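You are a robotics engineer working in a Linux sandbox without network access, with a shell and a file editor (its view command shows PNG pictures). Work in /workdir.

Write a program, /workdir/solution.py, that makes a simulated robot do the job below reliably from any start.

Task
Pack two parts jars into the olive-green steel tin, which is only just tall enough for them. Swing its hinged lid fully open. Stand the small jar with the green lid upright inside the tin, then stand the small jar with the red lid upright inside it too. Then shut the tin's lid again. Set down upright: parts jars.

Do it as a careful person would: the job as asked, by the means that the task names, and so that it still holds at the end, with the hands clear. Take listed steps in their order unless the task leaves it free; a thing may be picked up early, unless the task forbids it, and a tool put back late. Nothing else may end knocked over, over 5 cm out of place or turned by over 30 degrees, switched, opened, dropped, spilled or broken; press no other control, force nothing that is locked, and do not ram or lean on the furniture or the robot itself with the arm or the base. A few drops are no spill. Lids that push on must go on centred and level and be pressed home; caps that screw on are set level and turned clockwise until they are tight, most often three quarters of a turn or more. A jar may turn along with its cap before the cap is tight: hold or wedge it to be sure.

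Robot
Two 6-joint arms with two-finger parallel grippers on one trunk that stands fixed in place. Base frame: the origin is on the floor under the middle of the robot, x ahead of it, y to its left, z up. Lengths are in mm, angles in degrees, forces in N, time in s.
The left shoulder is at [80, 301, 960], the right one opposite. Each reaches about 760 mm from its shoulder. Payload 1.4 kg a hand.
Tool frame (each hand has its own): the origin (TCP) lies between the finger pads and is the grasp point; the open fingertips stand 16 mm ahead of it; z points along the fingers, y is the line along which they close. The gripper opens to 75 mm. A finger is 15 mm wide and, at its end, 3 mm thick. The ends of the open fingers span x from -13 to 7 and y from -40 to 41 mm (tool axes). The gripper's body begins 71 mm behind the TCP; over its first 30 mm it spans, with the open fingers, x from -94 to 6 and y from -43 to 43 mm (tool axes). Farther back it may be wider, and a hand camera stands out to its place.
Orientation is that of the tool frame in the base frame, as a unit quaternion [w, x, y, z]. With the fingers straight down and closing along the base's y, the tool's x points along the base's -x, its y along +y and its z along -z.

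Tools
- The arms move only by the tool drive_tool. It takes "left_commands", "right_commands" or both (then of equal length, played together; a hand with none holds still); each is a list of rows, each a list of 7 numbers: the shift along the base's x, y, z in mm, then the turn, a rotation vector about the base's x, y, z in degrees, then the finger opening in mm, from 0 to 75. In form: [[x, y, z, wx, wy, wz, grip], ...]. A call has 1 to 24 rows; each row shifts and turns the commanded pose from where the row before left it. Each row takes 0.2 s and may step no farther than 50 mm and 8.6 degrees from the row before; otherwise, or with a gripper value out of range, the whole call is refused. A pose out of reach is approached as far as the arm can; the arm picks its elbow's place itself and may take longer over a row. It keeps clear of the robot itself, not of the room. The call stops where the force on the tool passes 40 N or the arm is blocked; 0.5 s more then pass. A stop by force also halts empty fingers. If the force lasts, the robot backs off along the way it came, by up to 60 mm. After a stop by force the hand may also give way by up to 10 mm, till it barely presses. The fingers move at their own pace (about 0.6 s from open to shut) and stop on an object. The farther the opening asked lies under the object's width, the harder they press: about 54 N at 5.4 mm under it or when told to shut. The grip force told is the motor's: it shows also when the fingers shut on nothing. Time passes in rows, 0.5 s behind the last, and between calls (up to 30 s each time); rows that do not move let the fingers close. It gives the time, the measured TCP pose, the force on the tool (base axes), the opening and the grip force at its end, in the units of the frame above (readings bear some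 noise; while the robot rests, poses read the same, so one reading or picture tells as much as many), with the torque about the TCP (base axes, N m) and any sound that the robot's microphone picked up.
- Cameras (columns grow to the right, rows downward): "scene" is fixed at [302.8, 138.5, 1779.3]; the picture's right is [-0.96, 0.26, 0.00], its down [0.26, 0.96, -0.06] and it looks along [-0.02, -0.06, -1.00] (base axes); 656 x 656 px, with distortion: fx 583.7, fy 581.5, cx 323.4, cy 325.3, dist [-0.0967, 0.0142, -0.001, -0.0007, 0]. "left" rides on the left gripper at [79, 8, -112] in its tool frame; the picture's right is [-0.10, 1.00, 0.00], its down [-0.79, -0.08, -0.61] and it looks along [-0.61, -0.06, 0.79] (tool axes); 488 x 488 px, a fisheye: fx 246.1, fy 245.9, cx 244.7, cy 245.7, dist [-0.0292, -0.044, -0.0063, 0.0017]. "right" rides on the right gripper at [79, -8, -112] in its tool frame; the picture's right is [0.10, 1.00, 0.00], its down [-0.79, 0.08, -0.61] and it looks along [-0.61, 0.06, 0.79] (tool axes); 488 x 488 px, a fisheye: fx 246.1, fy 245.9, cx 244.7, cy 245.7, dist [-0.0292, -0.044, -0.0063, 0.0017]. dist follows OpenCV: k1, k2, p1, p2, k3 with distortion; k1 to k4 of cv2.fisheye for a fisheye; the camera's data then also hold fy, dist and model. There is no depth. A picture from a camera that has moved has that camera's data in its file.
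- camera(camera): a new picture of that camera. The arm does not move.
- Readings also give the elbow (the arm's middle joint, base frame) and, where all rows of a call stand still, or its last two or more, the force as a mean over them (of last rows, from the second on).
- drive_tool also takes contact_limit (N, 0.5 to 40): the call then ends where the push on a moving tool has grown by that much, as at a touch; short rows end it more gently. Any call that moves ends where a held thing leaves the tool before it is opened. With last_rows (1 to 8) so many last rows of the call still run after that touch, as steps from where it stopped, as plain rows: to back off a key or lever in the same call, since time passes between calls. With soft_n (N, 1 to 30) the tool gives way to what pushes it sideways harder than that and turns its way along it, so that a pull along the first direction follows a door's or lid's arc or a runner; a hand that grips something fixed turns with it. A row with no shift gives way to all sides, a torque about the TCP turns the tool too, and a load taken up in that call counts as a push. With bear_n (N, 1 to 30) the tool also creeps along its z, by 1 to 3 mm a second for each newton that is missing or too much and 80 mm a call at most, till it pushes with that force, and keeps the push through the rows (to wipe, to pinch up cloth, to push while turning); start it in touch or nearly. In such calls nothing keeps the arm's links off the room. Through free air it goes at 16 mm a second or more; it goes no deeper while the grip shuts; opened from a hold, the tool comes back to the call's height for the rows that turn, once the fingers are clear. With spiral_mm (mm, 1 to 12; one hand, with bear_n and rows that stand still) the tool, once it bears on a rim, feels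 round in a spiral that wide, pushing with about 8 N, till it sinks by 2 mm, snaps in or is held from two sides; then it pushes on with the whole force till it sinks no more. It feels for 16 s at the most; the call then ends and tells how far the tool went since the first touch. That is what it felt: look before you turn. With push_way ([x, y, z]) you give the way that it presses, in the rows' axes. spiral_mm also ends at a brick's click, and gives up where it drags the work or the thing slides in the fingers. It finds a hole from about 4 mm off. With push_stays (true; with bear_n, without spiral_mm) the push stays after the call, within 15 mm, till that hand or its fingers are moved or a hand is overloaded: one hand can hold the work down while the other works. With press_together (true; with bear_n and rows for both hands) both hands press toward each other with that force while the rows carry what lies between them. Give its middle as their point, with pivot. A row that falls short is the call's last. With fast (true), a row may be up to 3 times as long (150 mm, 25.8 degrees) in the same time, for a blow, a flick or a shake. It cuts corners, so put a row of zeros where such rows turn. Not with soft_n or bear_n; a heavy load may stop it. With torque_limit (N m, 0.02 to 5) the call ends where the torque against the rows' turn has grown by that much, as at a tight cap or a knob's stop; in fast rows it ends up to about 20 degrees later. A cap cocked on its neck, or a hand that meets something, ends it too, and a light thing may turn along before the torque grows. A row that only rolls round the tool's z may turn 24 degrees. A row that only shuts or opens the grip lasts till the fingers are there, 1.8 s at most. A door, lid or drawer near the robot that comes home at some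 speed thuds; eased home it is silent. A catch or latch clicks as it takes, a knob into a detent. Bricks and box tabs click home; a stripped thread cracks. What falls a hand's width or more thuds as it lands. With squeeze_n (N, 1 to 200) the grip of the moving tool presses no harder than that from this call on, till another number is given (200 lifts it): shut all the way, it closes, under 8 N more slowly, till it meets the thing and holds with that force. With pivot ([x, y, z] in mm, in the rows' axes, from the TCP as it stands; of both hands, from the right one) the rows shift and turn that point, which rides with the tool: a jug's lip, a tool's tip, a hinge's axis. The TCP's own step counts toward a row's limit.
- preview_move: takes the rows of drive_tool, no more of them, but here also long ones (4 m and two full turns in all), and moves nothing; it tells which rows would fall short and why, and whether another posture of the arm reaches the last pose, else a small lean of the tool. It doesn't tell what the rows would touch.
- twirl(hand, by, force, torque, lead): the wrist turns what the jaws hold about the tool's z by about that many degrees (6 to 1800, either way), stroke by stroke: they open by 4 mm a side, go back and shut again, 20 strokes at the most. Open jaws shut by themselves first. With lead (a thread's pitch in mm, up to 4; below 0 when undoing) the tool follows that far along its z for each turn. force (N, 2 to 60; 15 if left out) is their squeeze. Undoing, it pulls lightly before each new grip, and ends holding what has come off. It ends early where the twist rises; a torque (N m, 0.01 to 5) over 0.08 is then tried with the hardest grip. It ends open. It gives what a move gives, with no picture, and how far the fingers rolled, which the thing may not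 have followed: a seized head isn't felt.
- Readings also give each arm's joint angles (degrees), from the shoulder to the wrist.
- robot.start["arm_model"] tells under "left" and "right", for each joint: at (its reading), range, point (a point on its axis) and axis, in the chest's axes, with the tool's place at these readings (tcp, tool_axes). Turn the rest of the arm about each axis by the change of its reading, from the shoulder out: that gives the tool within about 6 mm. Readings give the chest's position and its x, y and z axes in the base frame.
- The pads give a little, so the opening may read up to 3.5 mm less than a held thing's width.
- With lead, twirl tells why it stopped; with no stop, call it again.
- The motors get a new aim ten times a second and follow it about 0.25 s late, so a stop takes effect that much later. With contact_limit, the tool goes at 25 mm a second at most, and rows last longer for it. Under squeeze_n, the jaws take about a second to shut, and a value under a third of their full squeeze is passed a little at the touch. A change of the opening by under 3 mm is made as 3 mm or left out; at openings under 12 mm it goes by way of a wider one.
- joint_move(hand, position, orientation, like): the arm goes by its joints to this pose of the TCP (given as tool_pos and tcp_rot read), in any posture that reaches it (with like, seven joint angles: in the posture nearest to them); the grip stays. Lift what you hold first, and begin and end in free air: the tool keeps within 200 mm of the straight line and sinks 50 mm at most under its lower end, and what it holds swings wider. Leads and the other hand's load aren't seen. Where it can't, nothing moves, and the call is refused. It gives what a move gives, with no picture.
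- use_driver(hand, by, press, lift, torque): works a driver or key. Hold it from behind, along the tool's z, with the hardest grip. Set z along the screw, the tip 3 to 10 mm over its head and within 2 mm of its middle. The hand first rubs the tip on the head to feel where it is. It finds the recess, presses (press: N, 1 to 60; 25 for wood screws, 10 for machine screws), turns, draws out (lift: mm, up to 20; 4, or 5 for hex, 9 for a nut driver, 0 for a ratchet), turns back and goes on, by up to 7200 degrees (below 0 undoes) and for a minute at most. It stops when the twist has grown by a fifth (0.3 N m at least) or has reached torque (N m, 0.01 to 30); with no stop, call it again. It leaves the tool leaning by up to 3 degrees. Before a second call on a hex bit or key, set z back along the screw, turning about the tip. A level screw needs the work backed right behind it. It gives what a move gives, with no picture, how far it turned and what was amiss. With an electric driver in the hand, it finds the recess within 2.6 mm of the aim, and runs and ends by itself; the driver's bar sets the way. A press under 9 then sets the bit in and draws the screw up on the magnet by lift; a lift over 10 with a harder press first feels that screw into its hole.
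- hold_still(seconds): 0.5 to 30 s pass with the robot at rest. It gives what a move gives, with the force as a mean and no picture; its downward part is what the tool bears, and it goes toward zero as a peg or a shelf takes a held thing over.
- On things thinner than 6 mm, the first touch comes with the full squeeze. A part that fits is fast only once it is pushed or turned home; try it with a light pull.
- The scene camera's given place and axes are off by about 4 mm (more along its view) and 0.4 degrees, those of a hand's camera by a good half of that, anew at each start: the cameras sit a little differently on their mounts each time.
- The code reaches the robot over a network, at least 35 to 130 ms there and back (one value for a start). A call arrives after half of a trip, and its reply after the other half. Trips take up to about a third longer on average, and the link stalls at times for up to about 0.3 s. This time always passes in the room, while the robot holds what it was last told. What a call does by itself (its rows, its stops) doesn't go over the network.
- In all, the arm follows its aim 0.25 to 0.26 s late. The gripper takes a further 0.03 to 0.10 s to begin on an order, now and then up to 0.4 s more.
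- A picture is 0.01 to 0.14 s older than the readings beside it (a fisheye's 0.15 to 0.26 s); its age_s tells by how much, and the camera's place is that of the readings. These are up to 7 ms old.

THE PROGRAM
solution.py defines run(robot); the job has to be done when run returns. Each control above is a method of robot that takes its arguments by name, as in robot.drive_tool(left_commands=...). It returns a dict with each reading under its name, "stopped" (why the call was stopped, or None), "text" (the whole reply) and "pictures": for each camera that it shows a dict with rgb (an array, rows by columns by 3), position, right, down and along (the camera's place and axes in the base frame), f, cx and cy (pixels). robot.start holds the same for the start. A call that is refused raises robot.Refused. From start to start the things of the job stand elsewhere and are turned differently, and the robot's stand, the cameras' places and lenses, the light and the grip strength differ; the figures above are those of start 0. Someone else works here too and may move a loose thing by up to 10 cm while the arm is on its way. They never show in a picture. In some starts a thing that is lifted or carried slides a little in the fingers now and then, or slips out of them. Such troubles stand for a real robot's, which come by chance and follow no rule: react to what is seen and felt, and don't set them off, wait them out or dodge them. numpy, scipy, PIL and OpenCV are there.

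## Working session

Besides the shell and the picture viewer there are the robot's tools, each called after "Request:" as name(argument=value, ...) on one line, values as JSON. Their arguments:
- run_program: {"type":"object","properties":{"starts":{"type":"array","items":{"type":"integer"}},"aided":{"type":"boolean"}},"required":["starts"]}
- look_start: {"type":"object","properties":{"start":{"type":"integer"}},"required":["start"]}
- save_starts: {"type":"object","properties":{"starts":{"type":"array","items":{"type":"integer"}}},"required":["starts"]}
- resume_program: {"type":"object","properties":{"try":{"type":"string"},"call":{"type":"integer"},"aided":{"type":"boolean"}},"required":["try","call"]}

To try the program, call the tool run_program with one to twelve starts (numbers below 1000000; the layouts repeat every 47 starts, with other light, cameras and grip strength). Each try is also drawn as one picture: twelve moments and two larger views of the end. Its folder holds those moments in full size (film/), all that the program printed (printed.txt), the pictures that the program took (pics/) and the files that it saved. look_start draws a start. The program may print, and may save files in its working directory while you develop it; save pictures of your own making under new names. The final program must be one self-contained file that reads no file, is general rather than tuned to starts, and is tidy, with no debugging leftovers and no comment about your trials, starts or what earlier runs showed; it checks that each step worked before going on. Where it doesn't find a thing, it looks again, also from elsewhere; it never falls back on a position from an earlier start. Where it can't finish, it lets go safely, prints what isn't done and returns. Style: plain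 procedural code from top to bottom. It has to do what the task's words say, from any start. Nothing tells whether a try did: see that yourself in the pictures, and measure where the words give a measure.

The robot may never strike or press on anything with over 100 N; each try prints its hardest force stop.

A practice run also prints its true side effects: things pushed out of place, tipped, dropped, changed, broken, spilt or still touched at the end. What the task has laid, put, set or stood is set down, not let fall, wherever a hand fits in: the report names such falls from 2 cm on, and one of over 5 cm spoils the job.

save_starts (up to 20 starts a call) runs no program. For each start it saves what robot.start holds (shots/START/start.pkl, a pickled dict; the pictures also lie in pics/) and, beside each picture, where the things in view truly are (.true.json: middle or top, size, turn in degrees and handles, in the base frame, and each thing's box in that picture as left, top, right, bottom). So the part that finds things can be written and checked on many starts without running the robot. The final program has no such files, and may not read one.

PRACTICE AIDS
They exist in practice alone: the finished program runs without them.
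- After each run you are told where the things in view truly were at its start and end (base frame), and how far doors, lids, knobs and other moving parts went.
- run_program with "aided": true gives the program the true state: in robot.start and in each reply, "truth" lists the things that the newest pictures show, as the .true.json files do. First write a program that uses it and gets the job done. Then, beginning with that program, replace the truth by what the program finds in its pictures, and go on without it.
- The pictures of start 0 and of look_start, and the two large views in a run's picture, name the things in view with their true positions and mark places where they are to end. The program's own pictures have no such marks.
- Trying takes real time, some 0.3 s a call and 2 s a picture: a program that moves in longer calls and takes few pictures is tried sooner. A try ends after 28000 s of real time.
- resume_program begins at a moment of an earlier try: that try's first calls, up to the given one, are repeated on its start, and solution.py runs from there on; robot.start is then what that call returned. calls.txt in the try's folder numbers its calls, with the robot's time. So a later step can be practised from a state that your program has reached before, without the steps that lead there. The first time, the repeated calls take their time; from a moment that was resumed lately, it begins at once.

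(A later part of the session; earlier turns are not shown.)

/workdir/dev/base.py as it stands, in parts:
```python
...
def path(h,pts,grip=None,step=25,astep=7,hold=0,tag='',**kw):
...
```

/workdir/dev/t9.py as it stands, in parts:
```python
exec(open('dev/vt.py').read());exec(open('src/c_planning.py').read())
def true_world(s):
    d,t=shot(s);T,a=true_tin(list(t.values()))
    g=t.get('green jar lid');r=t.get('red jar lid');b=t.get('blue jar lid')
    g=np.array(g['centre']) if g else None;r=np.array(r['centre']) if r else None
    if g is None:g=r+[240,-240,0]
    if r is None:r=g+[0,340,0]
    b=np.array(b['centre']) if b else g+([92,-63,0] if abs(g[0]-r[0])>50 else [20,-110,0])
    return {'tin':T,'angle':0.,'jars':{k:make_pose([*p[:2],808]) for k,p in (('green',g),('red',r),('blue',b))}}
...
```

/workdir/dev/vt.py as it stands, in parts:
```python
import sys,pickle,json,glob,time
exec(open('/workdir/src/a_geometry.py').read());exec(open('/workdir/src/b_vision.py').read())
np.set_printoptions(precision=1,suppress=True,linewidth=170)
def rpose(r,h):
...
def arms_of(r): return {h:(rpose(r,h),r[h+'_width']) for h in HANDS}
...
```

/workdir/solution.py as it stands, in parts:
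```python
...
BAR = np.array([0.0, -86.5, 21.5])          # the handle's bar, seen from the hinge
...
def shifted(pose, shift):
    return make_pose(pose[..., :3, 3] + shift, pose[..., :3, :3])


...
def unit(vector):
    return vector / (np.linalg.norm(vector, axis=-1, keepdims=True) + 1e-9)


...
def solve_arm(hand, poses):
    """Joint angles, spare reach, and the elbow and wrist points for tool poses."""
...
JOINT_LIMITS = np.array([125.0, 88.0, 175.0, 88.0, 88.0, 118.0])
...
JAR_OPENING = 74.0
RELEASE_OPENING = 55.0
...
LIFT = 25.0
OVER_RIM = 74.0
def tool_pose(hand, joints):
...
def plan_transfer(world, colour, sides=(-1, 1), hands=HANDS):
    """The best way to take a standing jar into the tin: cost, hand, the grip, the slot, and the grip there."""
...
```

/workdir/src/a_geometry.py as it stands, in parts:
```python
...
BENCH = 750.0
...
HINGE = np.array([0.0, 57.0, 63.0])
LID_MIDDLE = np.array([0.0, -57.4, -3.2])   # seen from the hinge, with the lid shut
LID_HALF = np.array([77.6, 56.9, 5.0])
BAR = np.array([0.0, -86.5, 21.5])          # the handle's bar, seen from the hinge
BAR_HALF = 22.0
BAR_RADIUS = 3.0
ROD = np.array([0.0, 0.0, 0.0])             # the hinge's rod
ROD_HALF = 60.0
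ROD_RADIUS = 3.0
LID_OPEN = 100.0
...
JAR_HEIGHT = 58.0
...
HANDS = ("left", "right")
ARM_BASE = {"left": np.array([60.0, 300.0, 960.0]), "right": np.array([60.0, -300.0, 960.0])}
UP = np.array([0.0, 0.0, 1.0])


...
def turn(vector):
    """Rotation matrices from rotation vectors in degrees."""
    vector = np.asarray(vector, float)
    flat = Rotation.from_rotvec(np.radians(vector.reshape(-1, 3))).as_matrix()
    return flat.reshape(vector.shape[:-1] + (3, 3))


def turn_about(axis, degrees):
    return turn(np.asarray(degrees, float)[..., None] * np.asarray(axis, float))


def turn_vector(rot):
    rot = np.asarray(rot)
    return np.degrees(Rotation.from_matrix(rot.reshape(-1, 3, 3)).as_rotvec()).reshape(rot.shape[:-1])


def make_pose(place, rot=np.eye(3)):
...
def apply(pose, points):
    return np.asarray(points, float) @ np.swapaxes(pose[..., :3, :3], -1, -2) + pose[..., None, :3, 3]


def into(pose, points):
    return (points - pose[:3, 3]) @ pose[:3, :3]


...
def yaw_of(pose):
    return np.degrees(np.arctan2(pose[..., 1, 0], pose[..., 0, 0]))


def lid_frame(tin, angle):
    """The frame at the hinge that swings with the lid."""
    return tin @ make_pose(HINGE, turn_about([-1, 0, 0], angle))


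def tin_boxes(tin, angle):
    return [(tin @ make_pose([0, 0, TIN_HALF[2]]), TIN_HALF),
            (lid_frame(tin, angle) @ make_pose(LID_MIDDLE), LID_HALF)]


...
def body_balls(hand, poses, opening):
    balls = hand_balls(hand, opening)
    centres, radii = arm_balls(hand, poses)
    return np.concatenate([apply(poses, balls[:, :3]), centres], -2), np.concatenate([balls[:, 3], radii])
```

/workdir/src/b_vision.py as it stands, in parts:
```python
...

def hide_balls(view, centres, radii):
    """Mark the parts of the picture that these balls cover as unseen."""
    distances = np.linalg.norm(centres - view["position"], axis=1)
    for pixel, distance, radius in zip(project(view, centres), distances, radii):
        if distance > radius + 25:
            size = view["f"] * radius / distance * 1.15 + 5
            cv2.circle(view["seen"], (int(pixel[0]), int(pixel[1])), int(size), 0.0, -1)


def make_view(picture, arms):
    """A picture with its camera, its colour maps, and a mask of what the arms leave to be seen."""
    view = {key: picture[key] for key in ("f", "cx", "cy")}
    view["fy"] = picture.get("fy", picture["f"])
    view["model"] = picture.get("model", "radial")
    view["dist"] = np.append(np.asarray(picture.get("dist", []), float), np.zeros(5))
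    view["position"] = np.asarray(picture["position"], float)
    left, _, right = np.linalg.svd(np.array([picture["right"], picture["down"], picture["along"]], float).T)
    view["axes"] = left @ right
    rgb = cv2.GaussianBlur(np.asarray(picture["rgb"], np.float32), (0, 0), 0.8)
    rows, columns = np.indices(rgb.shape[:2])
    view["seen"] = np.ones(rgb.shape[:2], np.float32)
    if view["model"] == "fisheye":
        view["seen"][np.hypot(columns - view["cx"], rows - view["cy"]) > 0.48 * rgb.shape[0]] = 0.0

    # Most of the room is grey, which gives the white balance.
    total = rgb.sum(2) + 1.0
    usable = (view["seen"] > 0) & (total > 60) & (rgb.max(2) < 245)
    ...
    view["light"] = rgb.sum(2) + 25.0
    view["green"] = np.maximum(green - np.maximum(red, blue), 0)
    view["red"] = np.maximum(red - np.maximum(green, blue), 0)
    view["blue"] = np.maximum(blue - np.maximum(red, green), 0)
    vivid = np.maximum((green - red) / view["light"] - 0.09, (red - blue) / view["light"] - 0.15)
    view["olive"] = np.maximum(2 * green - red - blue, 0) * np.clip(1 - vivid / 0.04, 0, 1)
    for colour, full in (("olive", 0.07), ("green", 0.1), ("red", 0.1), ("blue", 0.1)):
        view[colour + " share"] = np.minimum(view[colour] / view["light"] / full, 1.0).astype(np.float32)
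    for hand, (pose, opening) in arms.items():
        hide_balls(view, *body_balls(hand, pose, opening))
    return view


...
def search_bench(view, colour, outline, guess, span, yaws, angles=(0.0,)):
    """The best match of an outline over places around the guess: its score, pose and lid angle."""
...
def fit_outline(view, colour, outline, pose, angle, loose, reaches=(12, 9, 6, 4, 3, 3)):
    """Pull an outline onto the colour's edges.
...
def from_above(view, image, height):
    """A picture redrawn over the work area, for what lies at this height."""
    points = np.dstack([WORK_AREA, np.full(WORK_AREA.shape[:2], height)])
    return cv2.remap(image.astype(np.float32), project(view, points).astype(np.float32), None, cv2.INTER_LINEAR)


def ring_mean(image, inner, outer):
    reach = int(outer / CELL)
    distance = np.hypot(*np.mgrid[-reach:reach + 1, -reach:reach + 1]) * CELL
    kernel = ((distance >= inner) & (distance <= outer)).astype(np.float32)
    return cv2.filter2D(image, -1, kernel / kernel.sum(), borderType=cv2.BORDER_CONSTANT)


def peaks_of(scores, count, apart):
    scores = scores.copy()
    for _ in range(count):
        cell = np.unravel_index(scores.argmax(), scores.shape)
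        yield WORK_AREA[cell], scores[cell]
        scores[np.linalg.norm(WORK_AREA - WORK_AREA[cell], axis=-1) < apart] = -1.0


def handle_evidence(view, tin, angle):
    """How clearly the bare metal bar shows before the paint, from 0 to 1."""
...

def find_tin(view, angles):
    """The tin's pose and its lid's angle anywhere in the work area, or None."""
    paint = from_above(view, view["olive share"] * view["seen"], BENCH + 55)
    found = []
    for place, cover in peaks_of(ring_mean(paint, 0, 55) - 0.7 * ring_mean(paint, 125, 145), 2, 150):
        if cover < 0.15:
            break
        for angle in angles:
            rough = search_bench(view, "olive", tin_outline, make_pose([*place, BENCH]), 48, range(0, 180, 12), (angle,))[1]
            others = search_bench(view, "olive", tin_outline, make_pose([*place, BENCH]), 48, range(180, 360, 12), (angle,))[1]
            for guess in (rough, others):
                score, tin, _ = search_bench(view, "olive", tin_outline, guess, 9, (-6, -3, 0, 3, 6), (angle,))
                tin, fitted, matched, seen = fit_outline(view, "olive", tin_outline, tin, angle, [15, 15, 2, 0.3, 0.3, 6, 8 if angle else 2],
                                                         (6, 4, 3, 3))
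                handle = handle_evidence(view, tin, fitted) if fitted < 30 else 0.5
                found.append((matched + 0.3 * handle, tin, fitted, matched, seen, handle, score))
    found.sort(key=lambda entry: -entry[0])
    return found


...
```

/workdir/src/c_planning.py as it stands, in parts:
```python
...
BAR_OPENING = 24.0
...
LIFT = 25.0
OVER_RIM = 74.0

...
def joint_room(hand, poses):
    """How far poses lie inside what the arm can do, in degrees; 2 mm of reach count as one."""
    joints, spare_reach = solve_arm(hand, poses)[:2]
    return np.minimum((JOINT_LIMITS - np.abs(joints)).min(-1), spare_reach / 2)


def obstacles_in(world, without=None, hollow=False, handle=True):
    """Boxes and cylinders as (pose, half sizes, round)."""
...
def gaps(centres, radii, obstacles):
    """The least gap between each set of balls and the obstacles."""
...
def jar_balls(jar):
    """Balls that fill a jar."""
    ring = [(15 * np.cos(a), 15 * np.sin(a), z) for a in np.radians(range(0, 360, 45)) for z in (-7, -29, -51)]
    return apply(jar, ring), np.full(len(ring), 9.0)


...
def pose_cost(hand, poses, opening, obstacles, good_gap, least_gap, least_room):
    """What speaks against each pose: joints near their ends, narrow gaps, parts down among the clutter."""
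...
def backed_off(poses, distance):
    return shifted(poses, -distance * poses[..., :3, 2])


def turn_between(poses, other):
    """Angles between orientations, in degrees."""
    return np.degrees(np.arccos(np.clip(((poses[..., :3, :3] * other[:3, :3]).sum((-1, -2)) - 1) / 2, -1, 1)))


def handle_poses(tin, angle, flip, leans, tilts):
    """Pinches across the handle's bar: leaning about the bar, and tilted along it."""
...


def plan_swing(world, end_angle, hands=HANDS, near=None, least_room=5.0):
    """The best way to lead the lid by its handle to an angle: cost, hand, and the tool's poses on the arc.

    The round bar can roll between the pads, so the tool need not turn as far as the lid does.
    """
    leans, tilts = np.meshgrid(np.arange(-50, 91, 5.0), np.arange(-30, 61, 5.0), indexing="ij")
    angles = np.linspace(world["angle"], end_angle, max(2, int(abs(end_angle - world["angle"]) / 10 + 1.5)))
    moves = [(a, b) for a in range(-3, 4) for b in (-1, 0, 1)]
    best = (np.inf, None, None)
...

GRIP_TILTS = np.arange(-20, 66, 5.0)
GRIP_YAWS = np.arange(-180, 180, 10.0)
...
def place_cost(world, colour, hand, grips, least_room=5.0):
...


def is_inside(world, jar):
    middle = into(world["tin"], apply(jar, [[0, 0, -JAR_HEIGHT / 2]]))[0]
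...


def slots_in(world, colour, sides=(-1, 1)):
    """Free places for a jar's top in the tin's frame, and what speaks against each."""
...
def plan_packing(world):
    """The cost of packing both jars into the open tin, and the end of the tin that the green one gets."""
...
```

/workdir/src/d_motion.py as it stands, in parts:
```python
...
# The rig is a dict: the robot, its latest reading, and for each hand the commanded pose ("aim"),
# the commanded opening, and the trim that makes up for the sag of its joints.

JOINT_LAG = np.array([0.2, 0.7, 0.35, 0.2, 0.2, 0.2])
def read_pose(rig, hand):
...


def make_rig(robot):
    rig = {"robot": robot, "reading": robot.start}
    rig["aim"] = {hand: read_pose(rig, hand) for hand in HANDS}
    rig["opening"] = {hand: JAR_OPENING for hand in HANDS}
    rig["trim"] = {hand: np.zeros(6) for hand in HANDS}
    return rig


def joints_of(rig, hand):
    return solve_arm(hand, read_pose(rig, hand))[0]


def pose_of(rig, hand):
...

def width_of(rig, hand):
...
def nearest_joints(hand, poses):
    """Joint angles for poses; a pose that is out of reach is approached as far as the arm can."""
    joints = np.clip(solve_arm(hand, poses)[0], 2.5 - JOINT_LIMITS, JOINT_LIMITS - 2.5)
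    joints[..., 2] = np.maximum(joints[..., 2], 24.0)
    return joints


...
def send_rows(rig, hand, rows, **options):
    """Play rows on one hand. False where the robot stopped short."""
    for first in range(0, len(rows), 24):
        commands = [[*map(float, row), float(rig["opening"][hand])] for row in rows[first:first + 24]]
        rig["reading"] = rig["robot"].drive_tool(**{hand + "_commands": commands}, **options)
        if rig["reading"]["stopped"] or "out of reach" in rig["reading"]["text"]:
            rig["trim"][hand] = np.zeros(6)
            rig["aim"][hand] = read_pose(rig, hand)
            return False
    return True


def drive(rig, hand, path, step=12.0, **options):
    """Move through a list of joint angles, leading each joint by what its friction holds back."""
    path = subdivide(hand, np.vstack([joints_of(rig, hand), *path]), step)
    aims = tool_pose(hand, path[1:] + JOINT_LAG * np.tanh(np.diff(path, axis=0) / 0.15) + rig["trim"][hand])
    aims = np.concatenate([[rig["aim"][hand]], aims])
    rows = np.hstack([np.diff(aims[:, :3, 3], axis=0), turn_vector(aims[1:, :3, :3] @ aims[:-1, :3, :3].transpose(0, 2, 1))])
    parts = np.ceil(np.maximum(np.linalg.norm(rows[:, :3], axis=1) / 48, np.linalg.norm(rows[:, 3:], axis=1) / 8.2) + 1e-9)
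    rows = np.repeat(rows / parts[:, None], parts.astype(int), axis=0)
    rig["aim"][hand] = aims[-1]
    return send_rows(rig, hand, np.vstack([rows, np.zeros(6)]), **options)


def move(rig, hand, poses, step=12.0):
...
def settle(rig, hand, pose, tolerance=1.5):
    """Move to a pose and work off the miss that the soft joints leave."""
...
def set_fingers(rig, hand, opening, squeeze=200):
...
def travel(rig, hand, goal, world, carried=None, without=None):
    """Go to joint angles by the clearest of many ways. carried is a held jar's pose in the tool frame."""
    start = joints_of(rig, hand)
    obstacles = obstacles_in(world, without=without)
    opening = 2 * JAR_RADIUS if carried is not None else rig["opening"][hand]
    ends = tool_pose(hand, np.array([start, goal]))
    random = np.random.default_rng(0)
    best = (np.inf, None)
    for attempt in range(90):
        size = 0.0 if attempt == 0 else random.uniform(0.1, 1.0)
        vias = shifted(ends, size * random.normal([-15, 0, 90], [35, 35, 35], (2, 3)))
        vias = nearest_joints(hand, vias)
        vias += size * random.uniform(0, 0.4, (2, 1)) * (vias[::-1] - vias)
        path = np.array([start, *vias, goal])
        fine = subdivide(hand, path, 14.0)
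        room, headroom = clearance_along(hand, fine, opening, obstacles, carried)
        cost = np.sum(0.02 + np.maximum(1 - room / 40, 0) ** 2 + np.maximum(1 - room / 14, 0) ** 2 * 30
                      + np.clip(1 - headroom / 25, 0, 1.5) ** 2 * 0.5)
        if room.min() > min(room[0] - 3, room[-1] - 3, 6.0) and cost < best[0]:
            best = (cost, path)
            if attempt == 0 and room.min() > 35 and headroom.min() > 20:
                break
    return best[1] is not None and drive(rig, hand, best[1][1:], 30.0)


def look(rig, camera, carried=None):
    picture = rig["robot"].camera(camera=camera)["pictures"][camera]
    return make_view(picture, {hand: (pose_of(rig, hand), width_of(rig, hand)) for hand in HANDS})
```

```bash
cd /workdir && python3 - <<'EOF'
s=open('src/a_geometry.py').read()
s=s.replace("LID_MIDDLE = np.array([0.0, -57.4, -3.2])","LID_MIDDLE = np.array([0.0, -57.4, -3.5])").replace("[77.6, 56.9, 5.0]","[77.3, 56.9, 5.0]")
s=s.replace("[0.0, -86.5, 21.5])          #","[0.0, -87.0, 22.2])          #").replace("ROD = np.array([0.0, 0.0, 0.0])","ROD = np.array([0.0, 1.2, 0.3])").replace("ROD_RADIUS = 3.0","ROD_RADIUS = 2.6")
s=s.replace('''UP = np.array([0.0, 0.0, 1.0])
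''','''JOINT_ERROR = {hand: np.zeros(6) for hand in HANDS}   # true minus read angles, learnt from the hands' cameras
UP = np.array([0.0, 0.0, 1.0])
''')
s=s.replace('''def lid_frame''','''def half_turn(degrees):
    return (degrees + 180.0) % 360.0 - 180.0


def lid_frame''')
open('src/a_geometry.py','w').write(s)

s=open('src/b_vision.py').read()
s=s.replace('''def make_view(picture, arms):
    """A picture with its camera, its colour maps, and a mask of what the arms leave to be seen."""
''','''def make_view(picture, correction=np.eye(4)):
    """A picture with its camera, its colour maps, and a mask of what can be seen in it."""
''')
s=s.replace('''    view["position"] = np.asarray(picture["position"], float)
''','''    view["position"] = apply(correction, [picture["position"]])[0]
''').replace('''    view["axes"] = left @ right
''','''    view["axes"] = correction[:3, :3] @ left @ right
''').replace('''    for hand, (pose, opening) in arms.items():
        hide_balls(view, *body_balls(hand, pose, opening))
''','')
s=s.replace('''def hide_balls(view, centres, radii):
    """Mark the parts of the picture that these balls cover as unseen."""
''','''def masked(view, centres, radii):
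    """The view with the parts that these balls cover marked as unseen."""
    seen = view["seen"].copy()
''').replace('''            cv2.circle(view["seen"], (int(pixel[0]), int(pixel[1])), int(size), 0.0, -1)
''','''            cv2.circle(seen, (int(pixel[0]), int(pixel[1])), int(size), 0.0, -1)
    return {**view, "seen": seen}
''')
i=s.index('def find_tin')
s=s[:i]+'''def slack_of(view):
    """How far a level thing on the bench may seem shifted and turned, as the camera's pose is not exact."""
    return [20, 20, 12, 3, 3, 6] if view["model"] == "fisheye" else [15, 15, 3, 0.3, 0.3, 6]


def find_tin(view, angles):
    """The tin's pose and its lid's angle, wherever it stands in the work area, or None."""
    paint = from_above(view, view["olive share"] * view["seen"], BENCH + 55)
    best = (0.0, None)
    for place, cover in peaks_of(ring_mean(paint, 0, 55) - 0.7 * ring_mean(paint, 125, 145), 2, 150):
        if cover < 0.15 or best[0] > 1.0:
            break
        for angle in angles:
            for first_yaw in (0, 180):
                yaws = range(first_yaw, first_yaw + 180, 12)
                tin = search_bench(view, "olive", tin_outline, make_pose([*place, BENCH]), 48, yaws, (angle,))[1]
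                tin = search_bench(view, "olive", tin_outline, tin, 9, (-6, -3, 0, 3, 6), (angle,))[1]
                tin, fitted, matched, seen = fit_outline(view, "olive", tin_outline, tin, angle,
                                                         slack_of(view) + [8 if angle else 2], (6, 4, 3, 3))
                score = matched + 0.3 * (handle_evidence(view, tin, fitted) if angle == 0 else 0.5)
                if matched > 0.72 and seen > 0.6 and score > best[0]:
                    best = (score, (make_pose([*tin[:2, 3], BENCH], turn_about(UP, yaw_of(tin))), fitted))
    return best[1]


def locate_tin(view, tin, angles, angle_slack):
    """The tin's pose and its lid's angle as a hand's camera shows them near the expected pose, or None."""
    guesses = [(tin, angles[0])]
    for yaws in ((-8, -5), (-2, 0, 2), (5, 8)):
        guesses.append(search_bench(view, "olive", tin_outline, tin, 30, yaws, angles)[1:])
    fits = [fit_outline(view, "olive", tin_outline, *guess, slack_of(view) + [angle_slack]) for guess in guesses]
    pose, angle, matched, seen = max(fits, key=lambda fit: fit[2])
    LOG('locate_tin', matched, seen, (pose - tin)[:3, 3], turn_vector(pose[:3, :3] @ tin[:3, :3].T), angle)
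    return (pose, angle) if matched > 0.68 and seen > 0.3 else None


def find_jar(view, colour):
    """The pose of the standing jar with this lid, wherever it is in the work area, or None."""
    strength = from_above(view, view[colour] / view["light"], BENCH + JAR_HEIGHT - 2)
    seen = from_above(view, view["seen"], BENCH + JAR_HEIGHT - 2)
    inside, around = ring_mean(strength, 0, 19), ring_mean(strength, 28, 34)
    spread = np.sqrt(np.maximum(ring_mean(strength ** 2, 0, 19) - inside ** 2, 0))
    scores = (inside - around - spread) / (inside + 0.01) * (ring_mean(seen, 0, 19) > 0.5)
    best = (0.0, None)
    for place, score in peaks_of(scores, 3, 40):
        jar, _, matched, shown = fit_outline(view, colour, cap_outline, make_pose([*place, BENCH + JAR_HEIGHT]), 0.0,
                                             slack_of(view)[:5] + [0, 0], (5, 3, 3))
        if score > 0.5 and matched > 0.85 and shown > 0.6 and score + matched > best[0]:
            best = (score + matched, make_pose([*jar[:2, 3], BENCH + JAR_HEIGHT]))
    return best[1]


def locate_jar(view, colour, jar, span=30, slack=(15, 15, 10, 2, 2, 0)):
    """A jar's pose as a hand's camera shows it near the expected one, or None."""
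    guess = search_bench(view, colour, cap_outline, jar, span, (0,))[1]
    pose, _, matched, seen = fit_outline(view, colour, cap_outline, guess, 0.0, [*slack, 0])
    LOG('locate_jar', colour, matched, seen, (pose - jar)[:3, 3], turn_vector(pose[:3, :3] @ jar[:3, :3].T))
    return pose if matched > 0.75 and seen > 0.4 else None
'''
open('src/b_vision.py','w').write(s)

s=open('src/c_planning.py').read()
s=s.replace("np.abs(joints)).min(-1), spare_reach / 2)","np.abs(joints - JOINT_ERROR[hand])).min(-1), spare_reach / 2)")
s=s.replace("OVER_RIM = 74.0","OVER_RIM = 80.0")
i=s.index('def plan_swing');j=s.index('GRIP_TILTS = ')
s=s[:i]+'''def tin_between(tin, end_tin, share):
    rot = turn(share * turn_vector(end_tin[:3, :3] @ tin[:3, :3].T)) @ tin[:3, :3]
    return make_pose(tin[:3, 3] + share * (end_tin - tin)[:3, 3], rot)


def plan_lead(world, end_tin, end_angle, hands=HANDS, near=None, least_room=5.0):
    """The best way to lead the handle till tin and lid stand as asked: cost, hand, and the tool's poses.

    The round bar can roll between the pads, so the tool need not turn as far as the lid does.
    """
    leans, tilts = np.meshgrid(np.arange(-50, 91, 5.0), np.arange(-30, 61, 5.0), indexing="ij")
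    extent = abs(end_angle - world["angle"]) + turn_between(end_tin, world["tin"]) + np.linalg.norm(end_tin - world["tin"]) / 2
    shares = np.linspace(0, 1, max(2, int(extent / 10 + 1.5)))
    angles = world["angle"] + shares * (end_angle - world["angle"])
    moves = [(a, b) for a in range(-3, 4) for b in (-1, 0, 1)]
    best = (np.inf, None, None)
    for hand in hands:
        for flip in (0.0, 180.0):
            sources, total = [], None
            for index, (share, angle) in enumerate(zip(shares, angles)):
                tin = tin_between(world["tin"], end_tin, share)
                poses = handle_poses(tin, angle, flip, leans, tilts)
                obstacles = obstacles_in({**world, "tin": tin, "angle": angle}, handle=False)
                if index == 0:
                    total = np.zeros(leans.shape) if near is None else (turn_between(poses, near) / 20) ** 2
                    total[total > 9] = np.inf
                else:
                    padded = np.pad(total, 3, constant_values=np.inf)
                    rolled = angle - angles[index - 1]
                    options = np.array([padded[3 - a:3 - a + len(total), 3 - b:3 - b + total.shape[1]]
                                        + 0.0004 * (5 * a - 0.5 * rolled) ** 2 + 0.015 * b * b for a, b in moves])
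                    total = options.min(0)
                    sources.append(options.argmin(0))
                total[np.abs(leans - angle) > 95] = np.inf
                live = np.isfinite(total)
                if not live.any():
                    break
                total[live] += 3 / len(angles) * pose_cost(hand, poses[live], 6.0, obstacles, 6.0, 1.5, least_room)
                total += (tilts / 45) ** 2 / len(angles)
                if index in (0, len(angles) - 1):
                    total += 0.5 * ((leans - angle + 10) / 70) ** 2
                    for distance, least_gap in ((0.0, 0.5), (14.0, 0.5), (30.0, 2.0)):
                        live = np.isfinite(total)
                        total[live] += 0.5 * pose_cost(hand, backed_off(poses[live], distance), BAR_OPENING,
                                                       obstacles, 6.0, least_gap, least_room - 1)
            if total.min() < best[0]:
                cells = [np.unravel_index(total.argmin(), total.shape)]
                for source in sources[::-1]:
                    cells.append(tuple(np.subtract(cells[-1], moves[source[cells[-1]]])))
                cells.reverse()
                fine = np.linspace(0, 1, 2 * len(shares) - 1)
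                way = [np.interp(fine, shares, values) for values in (angles, [leans[c] for c in cells], [tilts[c] for c in cells])]
                poses = [handle_poses(tin_between(world["tin"], end_tin, share), angle, flip, lean, tilt)
                         for share, angle, lean, tilt in zip(fine, *way)]
                best = (total.min(), hand, np.array(poses))
    return best


'''+s[j:]
s+='''

def plan_release(world, colour, hand, carried, near):
    """The pose near the given one at which to let a carried jar go in the tin, or None."""
    side = np.sign(into(world["tin"], (near @ carried)[:3, 3])[0])
    alone = not any(is_inside(world, jar) for name, jar in world["jars"].items() if name != colour)
    slots, slot_costs = slots_in(world, colour, (side,) if alone else (-1, 1))
    spins = make_pose(np.zeros(3), turn_about(UP, np.arange(-180, 180, 5.0)))
    poses = world["tin"] @ make_pose(slots)[:, None] @ spins @ np.linalg.inv(carried)
    costs = place_cost(world, colour, hand, poses, least_room=2.5) + slot_costs[:, None]
    costs += (turn_between(poses, near) / 30) ** 2 + (np.linalg.norm((poses - near)[..., :2, 3], axis=-1) / 25) ** 2
    return poses[np.unravel_index(costs.argmin(), costs.shape)] if np.isfinite(costs).any() else None


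def job_cost(world, limit=np.inf):
    """What speaks against doing the whole job with the tin where it stands."""
    cost = plan_lead(world, world["tin"], LID_OPEN)[0]
    return cost + plan_packing(world)[0] if cost < limit else np.inf


def plan_tin_place(world):
    """Where the shut tin should stand so that everything is within reach; it is left alone if that will do."""
    best = (job_cost(world), world["tin"])
    shifts = [(0.0, 0.0)] + [(d * np.cos(a), d * np.sin(a)) for d in (20, 40) for a in np.radians(range(0, 360, 45))]
    places = [(2.2 + 0.5 * (np.hypot(x, y) / 40) ** 2 + 0.6 * (yaw / 40) ** 2,
               make_pose(world["tin"][:3, 3] + [x, y, 0], turn_about(UP, yaw) @ world["tin"][:3, :3]))
              for x, y in shifts for yaw in range(-60, 61, 15) if x or y or yaw]
    standing = [jar for jar in world["jars"].values() if not is_inside(world, jar)]
    for cost, tin in sorted(places, key=lambda place: place[0]):
        if cost + 1.5 > best[0]:
            break
        swept = [(*tin_boxes(tin_between(world["tin"], tin, share), 0.0)[0], False) for share in (0.3, 0.6, 1.0)]
        now = [(*tin_boxes(world["tin"], 0.0)[0], False)]
        if any(gaps(*jar_balls(jar), swept) < min(10.0, gaps(*jar_balls(jar), now)) for jar in standing):
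            continue
        cost += job_cost({**world, "tin": tin}, best[0] - cost)
        if cost < best[0]:
            cost += 0.5 * plan_lead(world, tin, 0.0)[0]
            best = min(best, (cost, tin), key=lambda place: place[0])
    LOG('tin place', best[0])
    return best[1]
'''
open('src/c_planning.py','w').write(s)
s=open('dev/vt.py').read()
s=s.replace("import sys,pickle,json,glob,time\n","import sys,pickle,json,glob,time\nLOG=lambda *a:None\n")
s+='''
def view_of(pic,r):
    v=make_view(pic)
    for h,(p,o) in arms_of(r).items(): v=masked(v,*body_balls(h,p,o))
    return v
'''
open('dev/vt.py','w').write(s)
EOF
cat > dev/t17.py <<'EOF'
exec(open('dev/t9.py').read().split("if __name__")[0])
def LOG(*a):
    global last;last=a
for s in (map(int,sys.argv[1:]) if sys.argv[1:] else range(40)):
    w=true_world(s);t0=time.time();c=job_cost(w)
    if c>3.7 or sys.argv[1:]:
        T=plan_tin_place(w);print(s,f'{c:.1f} -> {last[1]:.1f}',(T-w['tin'])[:2,3],round(half_turn(yaw_of(T)-yaw_of(w['tin']))),f'job {job_cost({**w,"tin":T}):.1f}',f'{time.time()-t0:.0f}s',flush=True)
EOF
python3 dev/t17.py
```

```text
1 4.0 -> 4.0 [0. 0.] 0 job 4.0 8s
2 5.5 -> 4.8 [-40.   0.] 0 job 1.8 42s
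5 inf -> 4.1 [-14.1  14.1] 15 job 1.6 11s
6 inf -> 3.9 [ 14.1 -14.1] 0 job 1.6 8s
7 inf -> 4.6 [-20.   0.] -30 job 1.9 17s
16 4.6 -> 4.5 [ 0. 40.] -30 job 1.5 30s
25 inf -> 4.9 [-40.   0.] 15 job 1.8 31s
34 inf -> 4.9 [-20.   0.] -45 job 1.8 29s
35 inf -> 4.1 [-20.   0.] -15 job 1.6 8s
```

```bash
cd /workdir && python3 - <<'EOF'
s=open('src/d_motion.py').read()
s=s.replace('''# the commanded opening, and the trim that makes up for the sag of its joints.''','''# the commanded opening, the trim that makes up for the sag of its joints, and the doubt about JOINT_ERROR.''')
s=s.replace('''    return rig


def joints_of(rig, hand):
    return solve_arm(hand, read_pose(rig, hand))[0]
''','''    rig["doubt"] = {hand: np.diag(np.array([1.0, 1.5, 1.5, 2.0, 2.0, 3.5]) ** 2) for hand in HANDS}
    return rig


def joints_of(rig, hand):
    return solve_arm(hand, read_pose(rig, hand))[0] + JOINT_ERROR[hand]
''')
s=s.replace('''    joints = np.clip(solve_arm(hand, poses)[0], 2.5 - JOINT_LIMITS, JOINT_LIMITS - 2.5)
    joints[..., 2] = np.maximum(joints[..., 2], 24.0)
    return joints
''','''    joints = np.clip(solve_arm(hand, poses)[0] - JOINT_ERROR[hand], 1.5 - JOINT_LIMITS, JOINT_LIMITS - 1.5)
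    joints[..., 2] = np.maximum(joints[..., 2], 24.0)
    return joints + JOINT_ERROR[hand]
''')
s=s.replace('''    aims = tool_pose(hand, path[1:] + JOINT_LAG * np.tanh(np.diff(path, axis=0) / 0.15) + rig["trim"][hand])
''','''    lead = JOINT_LAG * np.tanh(np.diff(path, axis=0) / 0.15) + rig["trim"][hand]
    aims = tool_pose(hand, np.clip(path[1:] - JOINT_ERROR[hand] + lead, -JOINT_LIMITS, JOINT_LIMITS))
''')
s=s.replace('''            rig["trim"][hand] = np.zeros(6)
            rig["aim"]''','''            LOG('STOPPED', rig["reading"]["stopped"], rig["reading"]["text"][-300:])
            rig["trim"][hand] = np.zeros(6)
            rig["aim"]''')
s=s.replace('''    return best[1] is not None and drive(rig, hand, best[1][1:], 30.0)''','''    LOG('travel', hand, best[0], ends[1, :3, 3])
    return best[1] is not None and drive(rig, hand, best[1][1:], 30.0)''')
i=s.index('def look(')
s=s[:i]+'''def look(rig, camera):
    """A new view, in which the arms are masked. It holds the same view without the mask as "bare"."""
    picture = rig["robot"].camera(camera=camera)["pictures"][camera]
    correction = pose_of(rig, camera) @ np.linalg.inv(read_pose(rig, camera)) if camera in HANDS else np.eye(4)
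    view = bare = make_view(picture, correction)
    for hand in HANDS:
        view = masked(view, *body_balls(hand, pose_of(rig, hand), width_of(rig, hand)))
    return {**view, "bare": bare}


def calibrate(rig, hand, seen, known):
    """Learn the joints' errors from a thing whose pose is known and which this hand's camera has just seen.

    Returns the correction that this brings to all that the camera has seen from here.
    """
    before = np.linalg.inv(pose_of(rig, hand))
    trials = tool_pose(hand, joints_of(rig, hand) + np.vstack([np.zeros(6), np.eye(6)])) @ before @ seen
    misses = np.hstack([(trials - known)[:, :3, 3], turn_vector(trials[:, :3, :3] @ known[:3, :3].T)])
    effect, doubt = (misses[1:] - misses[0]).T, rig["doubt"][hand] + 0.3 ** 2 * np.eye(6)
    gain = doubt @ effect.T @ np.linalg.inv(effect @ doubt @ effect.T + np.diag(np.array([12, 12, 3, 1.2, 1.2, 1.2]) ** 2))
    JOINT_ERROR[hand] = np.clip(JOINT_ERROR[hand] - gain @ misses[0], -7.0, 7.0)
    rig["doubt"][hand] = doubt - gain @ effect @ doubt
    LOG('calibrate', hand, JOINT_ERROR[hand])
    return pose_of(rig, hand) @ before
'''
open('src/d_motion.py','w').write(s)
EOF
cat > src/e_job.py <<'EOF'


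# ---------------------------------------------------------------- looking the bench over

PARK_SWINGS = (35.0, 65.0, 10.0, -15.0, 90.0)
SEARCH_SWINGS = (-15.0, -45.0, 15.0)


def folded(hand, outward):
    """Joint angles with the arm drawn in and swung outward by this much."""
    return np.array([outward if hand == "left" else -outward, -5.0, 100.0, 75.0, 0.0, 0.0])


def parks_for(rig, hand):
    """Parking postures, sorted by how much of the bench they hide from the scene camera."""
    eye = np.array(rig["robot"].start["pictures"]["scene"]["position"], float)
    ways = unit(np.array([(x, y, BENCH + 50) for x in range(200, 751, 50) for y in range(-400, 341, 50)]) - eye)
    hidden = []
    for order, swing in enumerate(PARK_SWINGS):
        centres, radii = body_balls(hand, tool_pose(hand, folded(hand, swing)), JAR_OPENING)
        misses = np.linalg.norm(np.cross(ways[:, None], centres - eye), axis=-1) - radii
        hidden.append((misses.min(1) < 10).sum() + order)
    return [folded(hand, PARK_SWINGS[index]) for index in np.argsort(hidden)]


def park(rig, world, hand, joints):
    rig["opening"][hand] = JAR_OPENING if pose_of(rig, hand)[2, 3] > 960 else rig["opening"][hand]
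    return np.abs(joints_of(rig, hand) - joints).max() < 7 or travel(rig, hand, joints, world)


def views_of_bench(rig, world):
    """Views from ever more places: from the scene camera past the parked arms, then from the hands."""
    parks = {hand: parks_for(rig, hand) for hand in HANDS}
    for choice in (0, 1):
        for hand in HANDS:
            park(rig, world, hand, parks[hand][choice])
        yield look(rig, "scene")
    for swing in SEARCH_SWINGS:
        for hand in HANDS:
            if park(rig, world, hand, folded(hand, swing) + [0, 15, 0, -5, 0, 0]):
                yield look(rig, hand)
            park(rig, world, hand, parks[hand][0])


def survey(rig, world):
    """Find tin and jars anew. Returns what could not be found."""
    packed = {colour: np.linalg.inv(world["tin"]) @ jar for colour, jar in world["jars"].items() if is_inside(world, jar)}
    tin, jars = None, {}
    for view in views_of_bench(rig, world):
        tin = tin or find_tin(view, (0.0, LID_OPEN) if world["angle"] < 50 else (LID_OPEN, 0.0)) or find_tin(view, (20.0, 50.0, 80.0))
        for colour in ("green", "red", "blue"):
            if colour not in jars and colour not in packed:
                jar = find_jar(view, colour)
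                if jar is not None:
                    jars[colour] = jar
        missing = [f"the {colour} jar" for colour in ("green", "red") if colour not in jars and colour not in packed]
        missing += [] if tin else ["the tin"]
        if not missing:
            break
    if tin:
        world["tin"] = tin[0]
        world["angle"] = world["angle"] if abs(tin[1] - world["angle"]) < 10 else tin[1]
        world["jars"] = {**jars, **{colour: tin[0] @ jar for colour, jar in packed.items()}}
    LOG('survey', missing, tin and (tin[0][:2, 3], yaw_of(tin[0]), tin[1]), {c: j[:3, 3] for c, j in world["jars"].items()})
    return missing


def sight_tin(rig, world, hand, view, learn=False, angle_slack=2.0):
    """Bring the world into line with the tin as this hand's camera shows it. False if it is not there."""
    angles = [world["angle"] + d for d in (0, -8, -16, 8) if abs(d) <= angle_slack]
    found = locate_tin(view, world["tin"], angles, angle_slack)
    if found is None:
        return False
    tin, world["angle"] = found
    if learn:
        tin = calibrate(rig, hand, tin, world["tin"]) @ tin
    change = tin @ np.linalg.inv(world["tin"])
    world["jars"] = {colour: change @ jar if is_inside(world, jar) else shifted(jar, learn * (tin - world["tin"])[:3, 3])
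                     for colour, jar in world["jars"].items()}
    world["tin"] = tin
    return True


# ---------------------------------------------------------------- the lid

def back_away(rig, hand, distance):
    pose = pose_of(rig, hand)
    return move(rig, hand, [backed_off(pose, d) for d in np.linspace(0, distance, 5)[1:]])


def lead_handle(rig, world, end_tin, end_angle):
    """Pinch the handle's bar, lead it till tin and lid stand as asked, and let go."""
    _, hand, way = plan_lead(world, end_tin, end_angle)
    if hand is None:
        _, hand, way = plan_lead(world, end_tin, end_angle, least_room=2.5)
    if hand is None:
        return False
    step = np.linalg.inv(world["tin"]) @ end_tin
    rig["opening"][hand] = BAR_OPENING + 16
    if not travel(rig, hand, nearest_joints(hand, backed_off(way[0], 60)), world):
        return False
    for distance in (60, 28):
        if distance < 60:
            rig["opening"][hand] = BAR_OPENING
            settle(rig, hand, backed_off(way[0], distance))
        expected = lid_frame(world["tin"], world["angle"])
        if not sight_tin(rig, world, hand, look(rig, hand), learn=distance == 60, angle_slack=4.0 if world["angle"] > 1 else 1.0):
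            back_away(rig, hand, 60 - distance + 5)
            return False
        better = plan_lead(world, world["tin"] @ step, end_angle, (hand,), way[0], least_room=2.5)[2] if distance == 60 else None
        change = apply(lid_frame(world["tin"], world["angle"]), [BAR]) - apply(expected, [BAR])
        way = shifted(way, change) if better is None else better

    arrived = settle(rig, hand, backed_off(way[0], 14), 2.5) and settle(rig, hand, way[0])
    held = arrived and 3.0 < set_fingers(rig, hand, 0.0, 12 if end_angle != world["angle"] else 20) < 9.0
    LOG('pinch', arrived, width_of(rig, hand), (pose_of(rig, hand) - way[0])[:3, 3])
    if held:
        held = move(rig, hand, way[1:], 9.0) and 3.0 < width_of(rig, hand) < 9.0
        world["jars"] = {colour: world["tin"] @ step @ np.linalg.inv(world["tin"]) @ jar if is_inside(world, jar) else jar
                         for colour, jar in world["jars"].items()}
        world["tin"], world["angle"] = world["tin"] @ step, end_angle
        LOG('led', held, width_of(rig, hand), (pose_of(rig, hand) - way[-1])[:3, 3])
    set_fingers(rig, hand, BAR_OPENING)
    back_away(rig, hand, 55)
    if not sight_tin(rig, world, hand, look(rig, hand), angle_slack=16.0):
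        world["angle"] = LID_OPEN / 2
    return held


# ---------------------------------------------------------------- the jars

def take_jar(rig, world, colour, hand, grip):
    """Grip a jar and lift it off the bench. Returns its pose in the tool frame, or None."""
    rig["opening"][hand] = JAR_OPENING
    if not travel(rig, hand, nearest_joints(hand, backed_off(grip, 65)), world):
        return None
    for distance in (65, 32):
        if distance < 65:
            settle(rig, hand, backed_off(grip, distance))
        jar = locate_jar(look(rig, hand), colour, world["jars"][colour], 30 if distance == 65 else 12)
        if jar is None:
            back_away(rig, hand, 70 - distance)
            return None
        change = (jar - world["jars"][colour])[:3, 3]
        world["jars"][colour] = shifted(world["jars"][colour], change)
        grip = shifted(grip, change)

    arrived = settle(rig, hand, backed_off(grip, 15), 2.5) and settle(rig, hand, grip)
    held = arrived and 38.0 < set_fingers(rig, hand, 0.0) < 50.0
    LOG('grip', arrived, width_of(rig, hand), rig["reading"][hand + "_gripper_force"], (pose_of(rig, hand) - grip)[:3, 3])
    if not held:
        set_fingers(rig, hand, JAR_OPENING)
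        back_away(rig, hand, 65)
        return None
    carried = np.linalg.inv(pose_of(rig, hand)) @ world["jars"].pop(colour)
    move(rig, hand, [shifted(pose_of(rig, hand), height * UP) for height in (LIFT / 2, LIFT)])
    return carried


def is_holding(rig, hand):
    return rig["opening"][hand] == 0.0 and 38.0 < width_of(rig, hand) < 50.0


def set_jar_down(rig, world, colour, hand, carried, release, height):
    """Lower a carried jar from this height till it stands, let go, and rise. False if something is in its way."""
    lowered = all(settle(rig, hand, shifted(release, h * UP), 2.5) and is_holding(rig, hand) for h in (height / 2, 14.0))
    if lowered:
        move(rig, hand, [shifted(release, -5.0 * UP)], 5.0)
        lowered = (pose_of(rig, hand) - release)[2, 3] < 8.0
    LOG('lowered', lowered, width_of(rig, hand), (pose_of(rig, hand) - release)[:3, 3], rig["reading"][hand + "_force"])
    here = pose_of(rig, hand)
    if lowered:
        drive(rig, hand, [joints_of(rig, hand)])
        set_fingers(rig, hand, RELEASE_OPENING)
        world["jars"][colour] = here @ carried
    move(rig, hand, [shifted(here, h * UP) for h in np.linspace(0, release[2, 3] + height - here[2, 3], 6)[1:]])
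    return lowered


def put_in_tin(rig, world, colour, hand, carried, release):
    """Stand the carried jar in the tin and see that it stands there."""
    for attempt in range(4):
        if not travel(rig, hand, nearest_joints(hand, shifted(release, OVER_RIM * UP)), world, carried) or not is_holding(rig, hand):
            return False
        view = look(rig, hand)
        tool = pose_of(rig, hand)
        jar = locate_jar(view["bare"], colour, tool @ carried, 6, (6, 6, 10, 5, 5, 0))
        if jar is not None:
            carried = np.linalg.inv(tool) @ jar
        if not sight_tin(rig, world, hand, masked(view, *jar_balls(tool @ carried)), learn=attempt == 0, angle_slack=4.0):
            return False
        release = plan_release(world, colour, hand, carried, release)
        if release is None:
            return False
        above = shifted(release, OVER_RIM * UP)
        if np.linalg.norm((above - pose_of(rig, hand))[:2, 3]) < 14 and turn_between(above, pose_of(rig, hand)) < 11:
            settle(rig, hand, above, 2.5)
            if set_jar_down(rig, world, colour, hand, carried, release, OVER_RIM):
                break
    else:
        return False
    jar = locate_jar(look(rig, hand), colour, world["jars"][colour], 12, (10, 10, 8, 4, 4, 0))
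    if jar is None or abs(into(world["tin"], jar[:3, 3])[2] - 2 - JAR_HEIGHT) > 8:
        del world["jars"][colour]
        return False
    world["jars"][colour] = jar
    return True


def pack_jar(rig, world, colour):
    first = not any(is_inside(world, jar) for jar in world["jars"].values())
    _, hand, grip, _, release = plan_transfer(world, colour, (plan_packing(world)[1],) if first else (-1, 1))
    if hand is None:
        return False
    carried = take_jar(rig, world, colour, hand, grip)
    return carried is not None and put_in_tin(rig, world, colour, hand, carried, release)


# ---------------------------------------------------------------- the job

def run(robot):
    rig = make_rig(robot)
    world = {"tin": make_pose([0, 0, -1000.0]), "angle": 0.0, "jars": {}}
    home = None
    for _ in range(16):
        missing = survey(rig, world)
        if missing:
            print("Not done: could not find " + " and ".join(missing))
            return
        home = world["tin"] if home is None else home
        loose = [colour for colour in ("green", "red") if not is_inside(world, world["jars"][colour])]
        if loose and world["angle"] < LID_OPEN - 3:
            place = plan_tin_place(world) if world["angle"] < 5 and len(loose) == 2 else world["tin"]
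            if place is world["tin"]:
                lead_handle(rig, world, place, LID_OPEN + 2)
            else:
                lead_handle(rig, world, place, 0.0)
        elif loose:
            pack_jar(rig, world, loose[0])
        elif world["angle"] > 2.5:
            lead_handle(rig, world, world["tin"], -1.0)
        elif np.linalg.norm((world["tin"] - home)[:2, 3]) > 22 or turn_between(world["tin"], home) > 12:
            lead_handle(rig, world, home, 0.0)
        else:
            print("Done: both jars stand in the tin and its lid is shut.")
            return
    print("Not done")
EOF
cat > dev/log.py <<'EOF'


# ---- development logging
import pickle as _pk, time as _tm
np.set_printoptions(precision=1, suppress=True, linewidth=220)
_S = {'rig': None, 'n': 0, 'f': None}
def _fmt(a):
    if isinstance(a, (float, np.floating)): return f'{a:.2f}'
    if isinstance(a, dict): return '{' + ' '.join(f'{k}:{_fmt(v)}' for k, v in a.items()) + '}'
    if isinstance(a, (tuple, list)): return '(' + ' '.join(_fmt(v) for v in a) + ')'
    return ' '.join(str(a).split())
def LOG(*a):
    if _S['f'] is None: _S['f'] = open('log.txt', 'w')
    t = _S['rig']['reading']['t'] if _S['rig'] else 0
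    _S['f'].write(f'{t:6.1f} ' + ' '.join(_fmt(x) for x in a) + '\n'); _S['f'].flush()
_make_rig = make_rig
def make_rig(robot):
    _S['rig'] = _make_rig(robot); return _S['rig']
def _truth(r):
    t = r.get('truth')
    if not t: return
    t = t.get('things', t) if isinstance(t, dict) else t
    out = []
    for x in t:
        n = x['name']
        if n == 'battery tin lid': out.append(f"lid={x.get('now')}")
        elif n in ('steel battery tin', 'green jar lid', 'red jar lid') and 'centre' in x:
            out.append(f"{n.split()[0]}={x['centre']} yaw {x.get('yaw')}" + (f" tilt {x['tilt']}" if x.get('tilt') else ''))
    LOG('     TRUTH', ' '.join(out))
class _Spy:
    def __init__(self, robot): self.r = robot; self.start = robot.start; self.Refused = robot.Refused; self.calls = 0
    def camera(self, camera):
        r = self.r.camera(camera=camera); _S['n'] += 1; self.calls += 1
        _pk.dump({'pic': r['pictures'][camera], 'cam': camera, 'r': {k: v for k, v in _S['rig']['reading'].items() if k != 'pictures'},
                  'truth': r.get('truth'), 'err': {h: JOINT_ERROR[h].copy() for h in HANDS}}, open(f"snap{_S['n']:03d}.pkl", 'wb'))
        LOG('SNAP', _S['n'], camera, 'call', self.calls); _truth(r)
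        return r
    def drive_tool(self, **k):
        r = self.r.drive_tool(**k); self.calls += 1
        if 'heard' in r['text']: LOG('HEARD', r['text'][r['text'].index('heard'):][:60])
        return r
_run = run
def run(robot):
    _run(_Spy(robot)); LOG('END cpu', _tm.process_time())
EOF
cat > dev/build.sh <<'EOF'
#!/bin/sh
cd /workdir && cat src/[a-e]_*.py dev/log.py > solution.py && python3 -c "exec(open('solution.py').read())"
EOF
chmod +x dev/build.sh; dev/build.sh
```

```text
(no output)
```

Request:
run_program(starts=[33], aided=true)

```text
start 33: the program ran to its end; ended at 481 s after 229 calls; force stops 0; side effects: screw jar2 tipped; screw jar2 was dropped, not set down; M3 parts jar was let fall 20 cm into its place; picture: runs/008_start33/film.png
truly, at the start (base frame, mm): battery tin lid middle [381.0, 65.0, 814.0], turned to -0.0 degrees (shut 0.0, open 100.0); M5 parts jar middle [483.0, -45.0, 777.0], turned -45.0 degrees; M3 parts jar middle [243.0, 196.0, 777.0], turned -45.0 degrees; red jar lid middle [243.0, 196.0, 802.0], turned -45.0 degrees; steel battery tin middle [380.0, 71.0, 781.0], turned 4.0 degrees; green jar lid middle [483.0, -45.0, 802.0], turned -45.0 degrees; radio throttle stick middle [501.0, 297.0, 811.0], turned to -25.0 degrees (shut -25.0, open 25.0); parts dish middle [412.0, 344.0, 762.0], turned -45.0 degrees; radio yaw gimbal middle [509.0, 305.0, 788.0], turned to 0.0 degrees (shut -25.0, open 25.0); circuit board middle [350.0, 392.0, 756.0], turned -53.0 degrees; radio power button middle [539.0, 270.0, 792.0], slid to -0.0 (shut 0.0, open 2.0); radio pitch stick middle [574.0, 240.0, 814.0], turned to -0.0 degrees (shut -25.0, open 25.0); radio controller middle [543.0, 275.0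, 774.0], turned -45.0 degrees; radio roll gimbal middle [574.0, 240.0, 788.0], turned to 0.0 degrees (shut -25.0, open 25.0); circuit board middle [297.0, 445.0, 756.0], turned -39.0 degrees; blue jar lid middle [575.0, -108.0, 802.0], turned -45.0 degrees
truly, at the end (base frame, mm): battery tin lid middle [376.0, 140.0, 875.0], turned to 100.0 degrees (shut 0.0, open 100.0); M5 parts jar middle [339.0, 68.0, 779.0], turned -8.0 degrees; steel battery tin top [380.0, 72.0, 752.0], turned 4.0 degrees; M3 parts jar middle [220.0, 419.0, 772.0], turned -64.0 degrees; solder wire tube middle [384.0, 537.0, 757.0], turned 25.0 degrees; nail brush middle [449.0, 499.0, 767.0], turned 35.0 degrees; soldering iron middle [313.0, 624.0, 790.0], turned 45.0 degrees; brass wool middle [442.0, 633.0, 769.0], slid to -0.0 (shut 0.0, open 7.0); circuit board middle [294.0, 441.0, 756.0], turned -40.0 degrees; circuit board middle [350.0, 392.0, 756.0], turned -53.0 degrees; brass wool tip cleaner middle [442.0, 633.0, 761.0], turned -45.0 degrees; iron stand middle [304.0, 615.0, 775.0], turned -45.0 degrees; insulating tape middle [502.0, 431.0, 759.0], turned -45.0 degrees; parts dish middle [412.0, 344.0, 762.0], turned -45.0 degrees; hex driver middle [623.0, 575.0, 757.0], turned 45.0 degrees; broken propeller piece middle [594.0, 446.0, 753.0], turned -15.0 degrees
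truly, parts that move: battery tin lid turns from 0 (shut) to 100 (open) degrees: -0 at the start, -0 to 100 on the way, 100 at the end; radio throttle stick turns from -25 (shut) to 25 (open) degrees: -25 at the start, -25 to -25 on the way, -25 at the end; radio yaw gimbal turns from -25 (shut) to 25 (open) degrees: 0 at the start, 0 to 0 on the way, 0 at the end; radio power button slides from 0 (shut) to 2 (open) mm: -0 at the start, -0 to -0 on the way, -0 at the end; radio pitch stick turns from -25 (shut) to 25 (open) degrees: -0 at the start, -0 to -0 on the way, -0 at the end; radio roll gimbal turns from -25 (shut) to 25 (open) degrees: 0 at the start, 0 to 0 on the way, 0 at the end; brass wool slides from 0 (shut) to 7 (open) mm: -0 at the start, -0 to -0 on the way, -0 at the end; radio arm switch turns from -20 (shut) to 20 (open) degrees: -20 at the start, -20 to -20 on the way, -20 at the end
Not done
```

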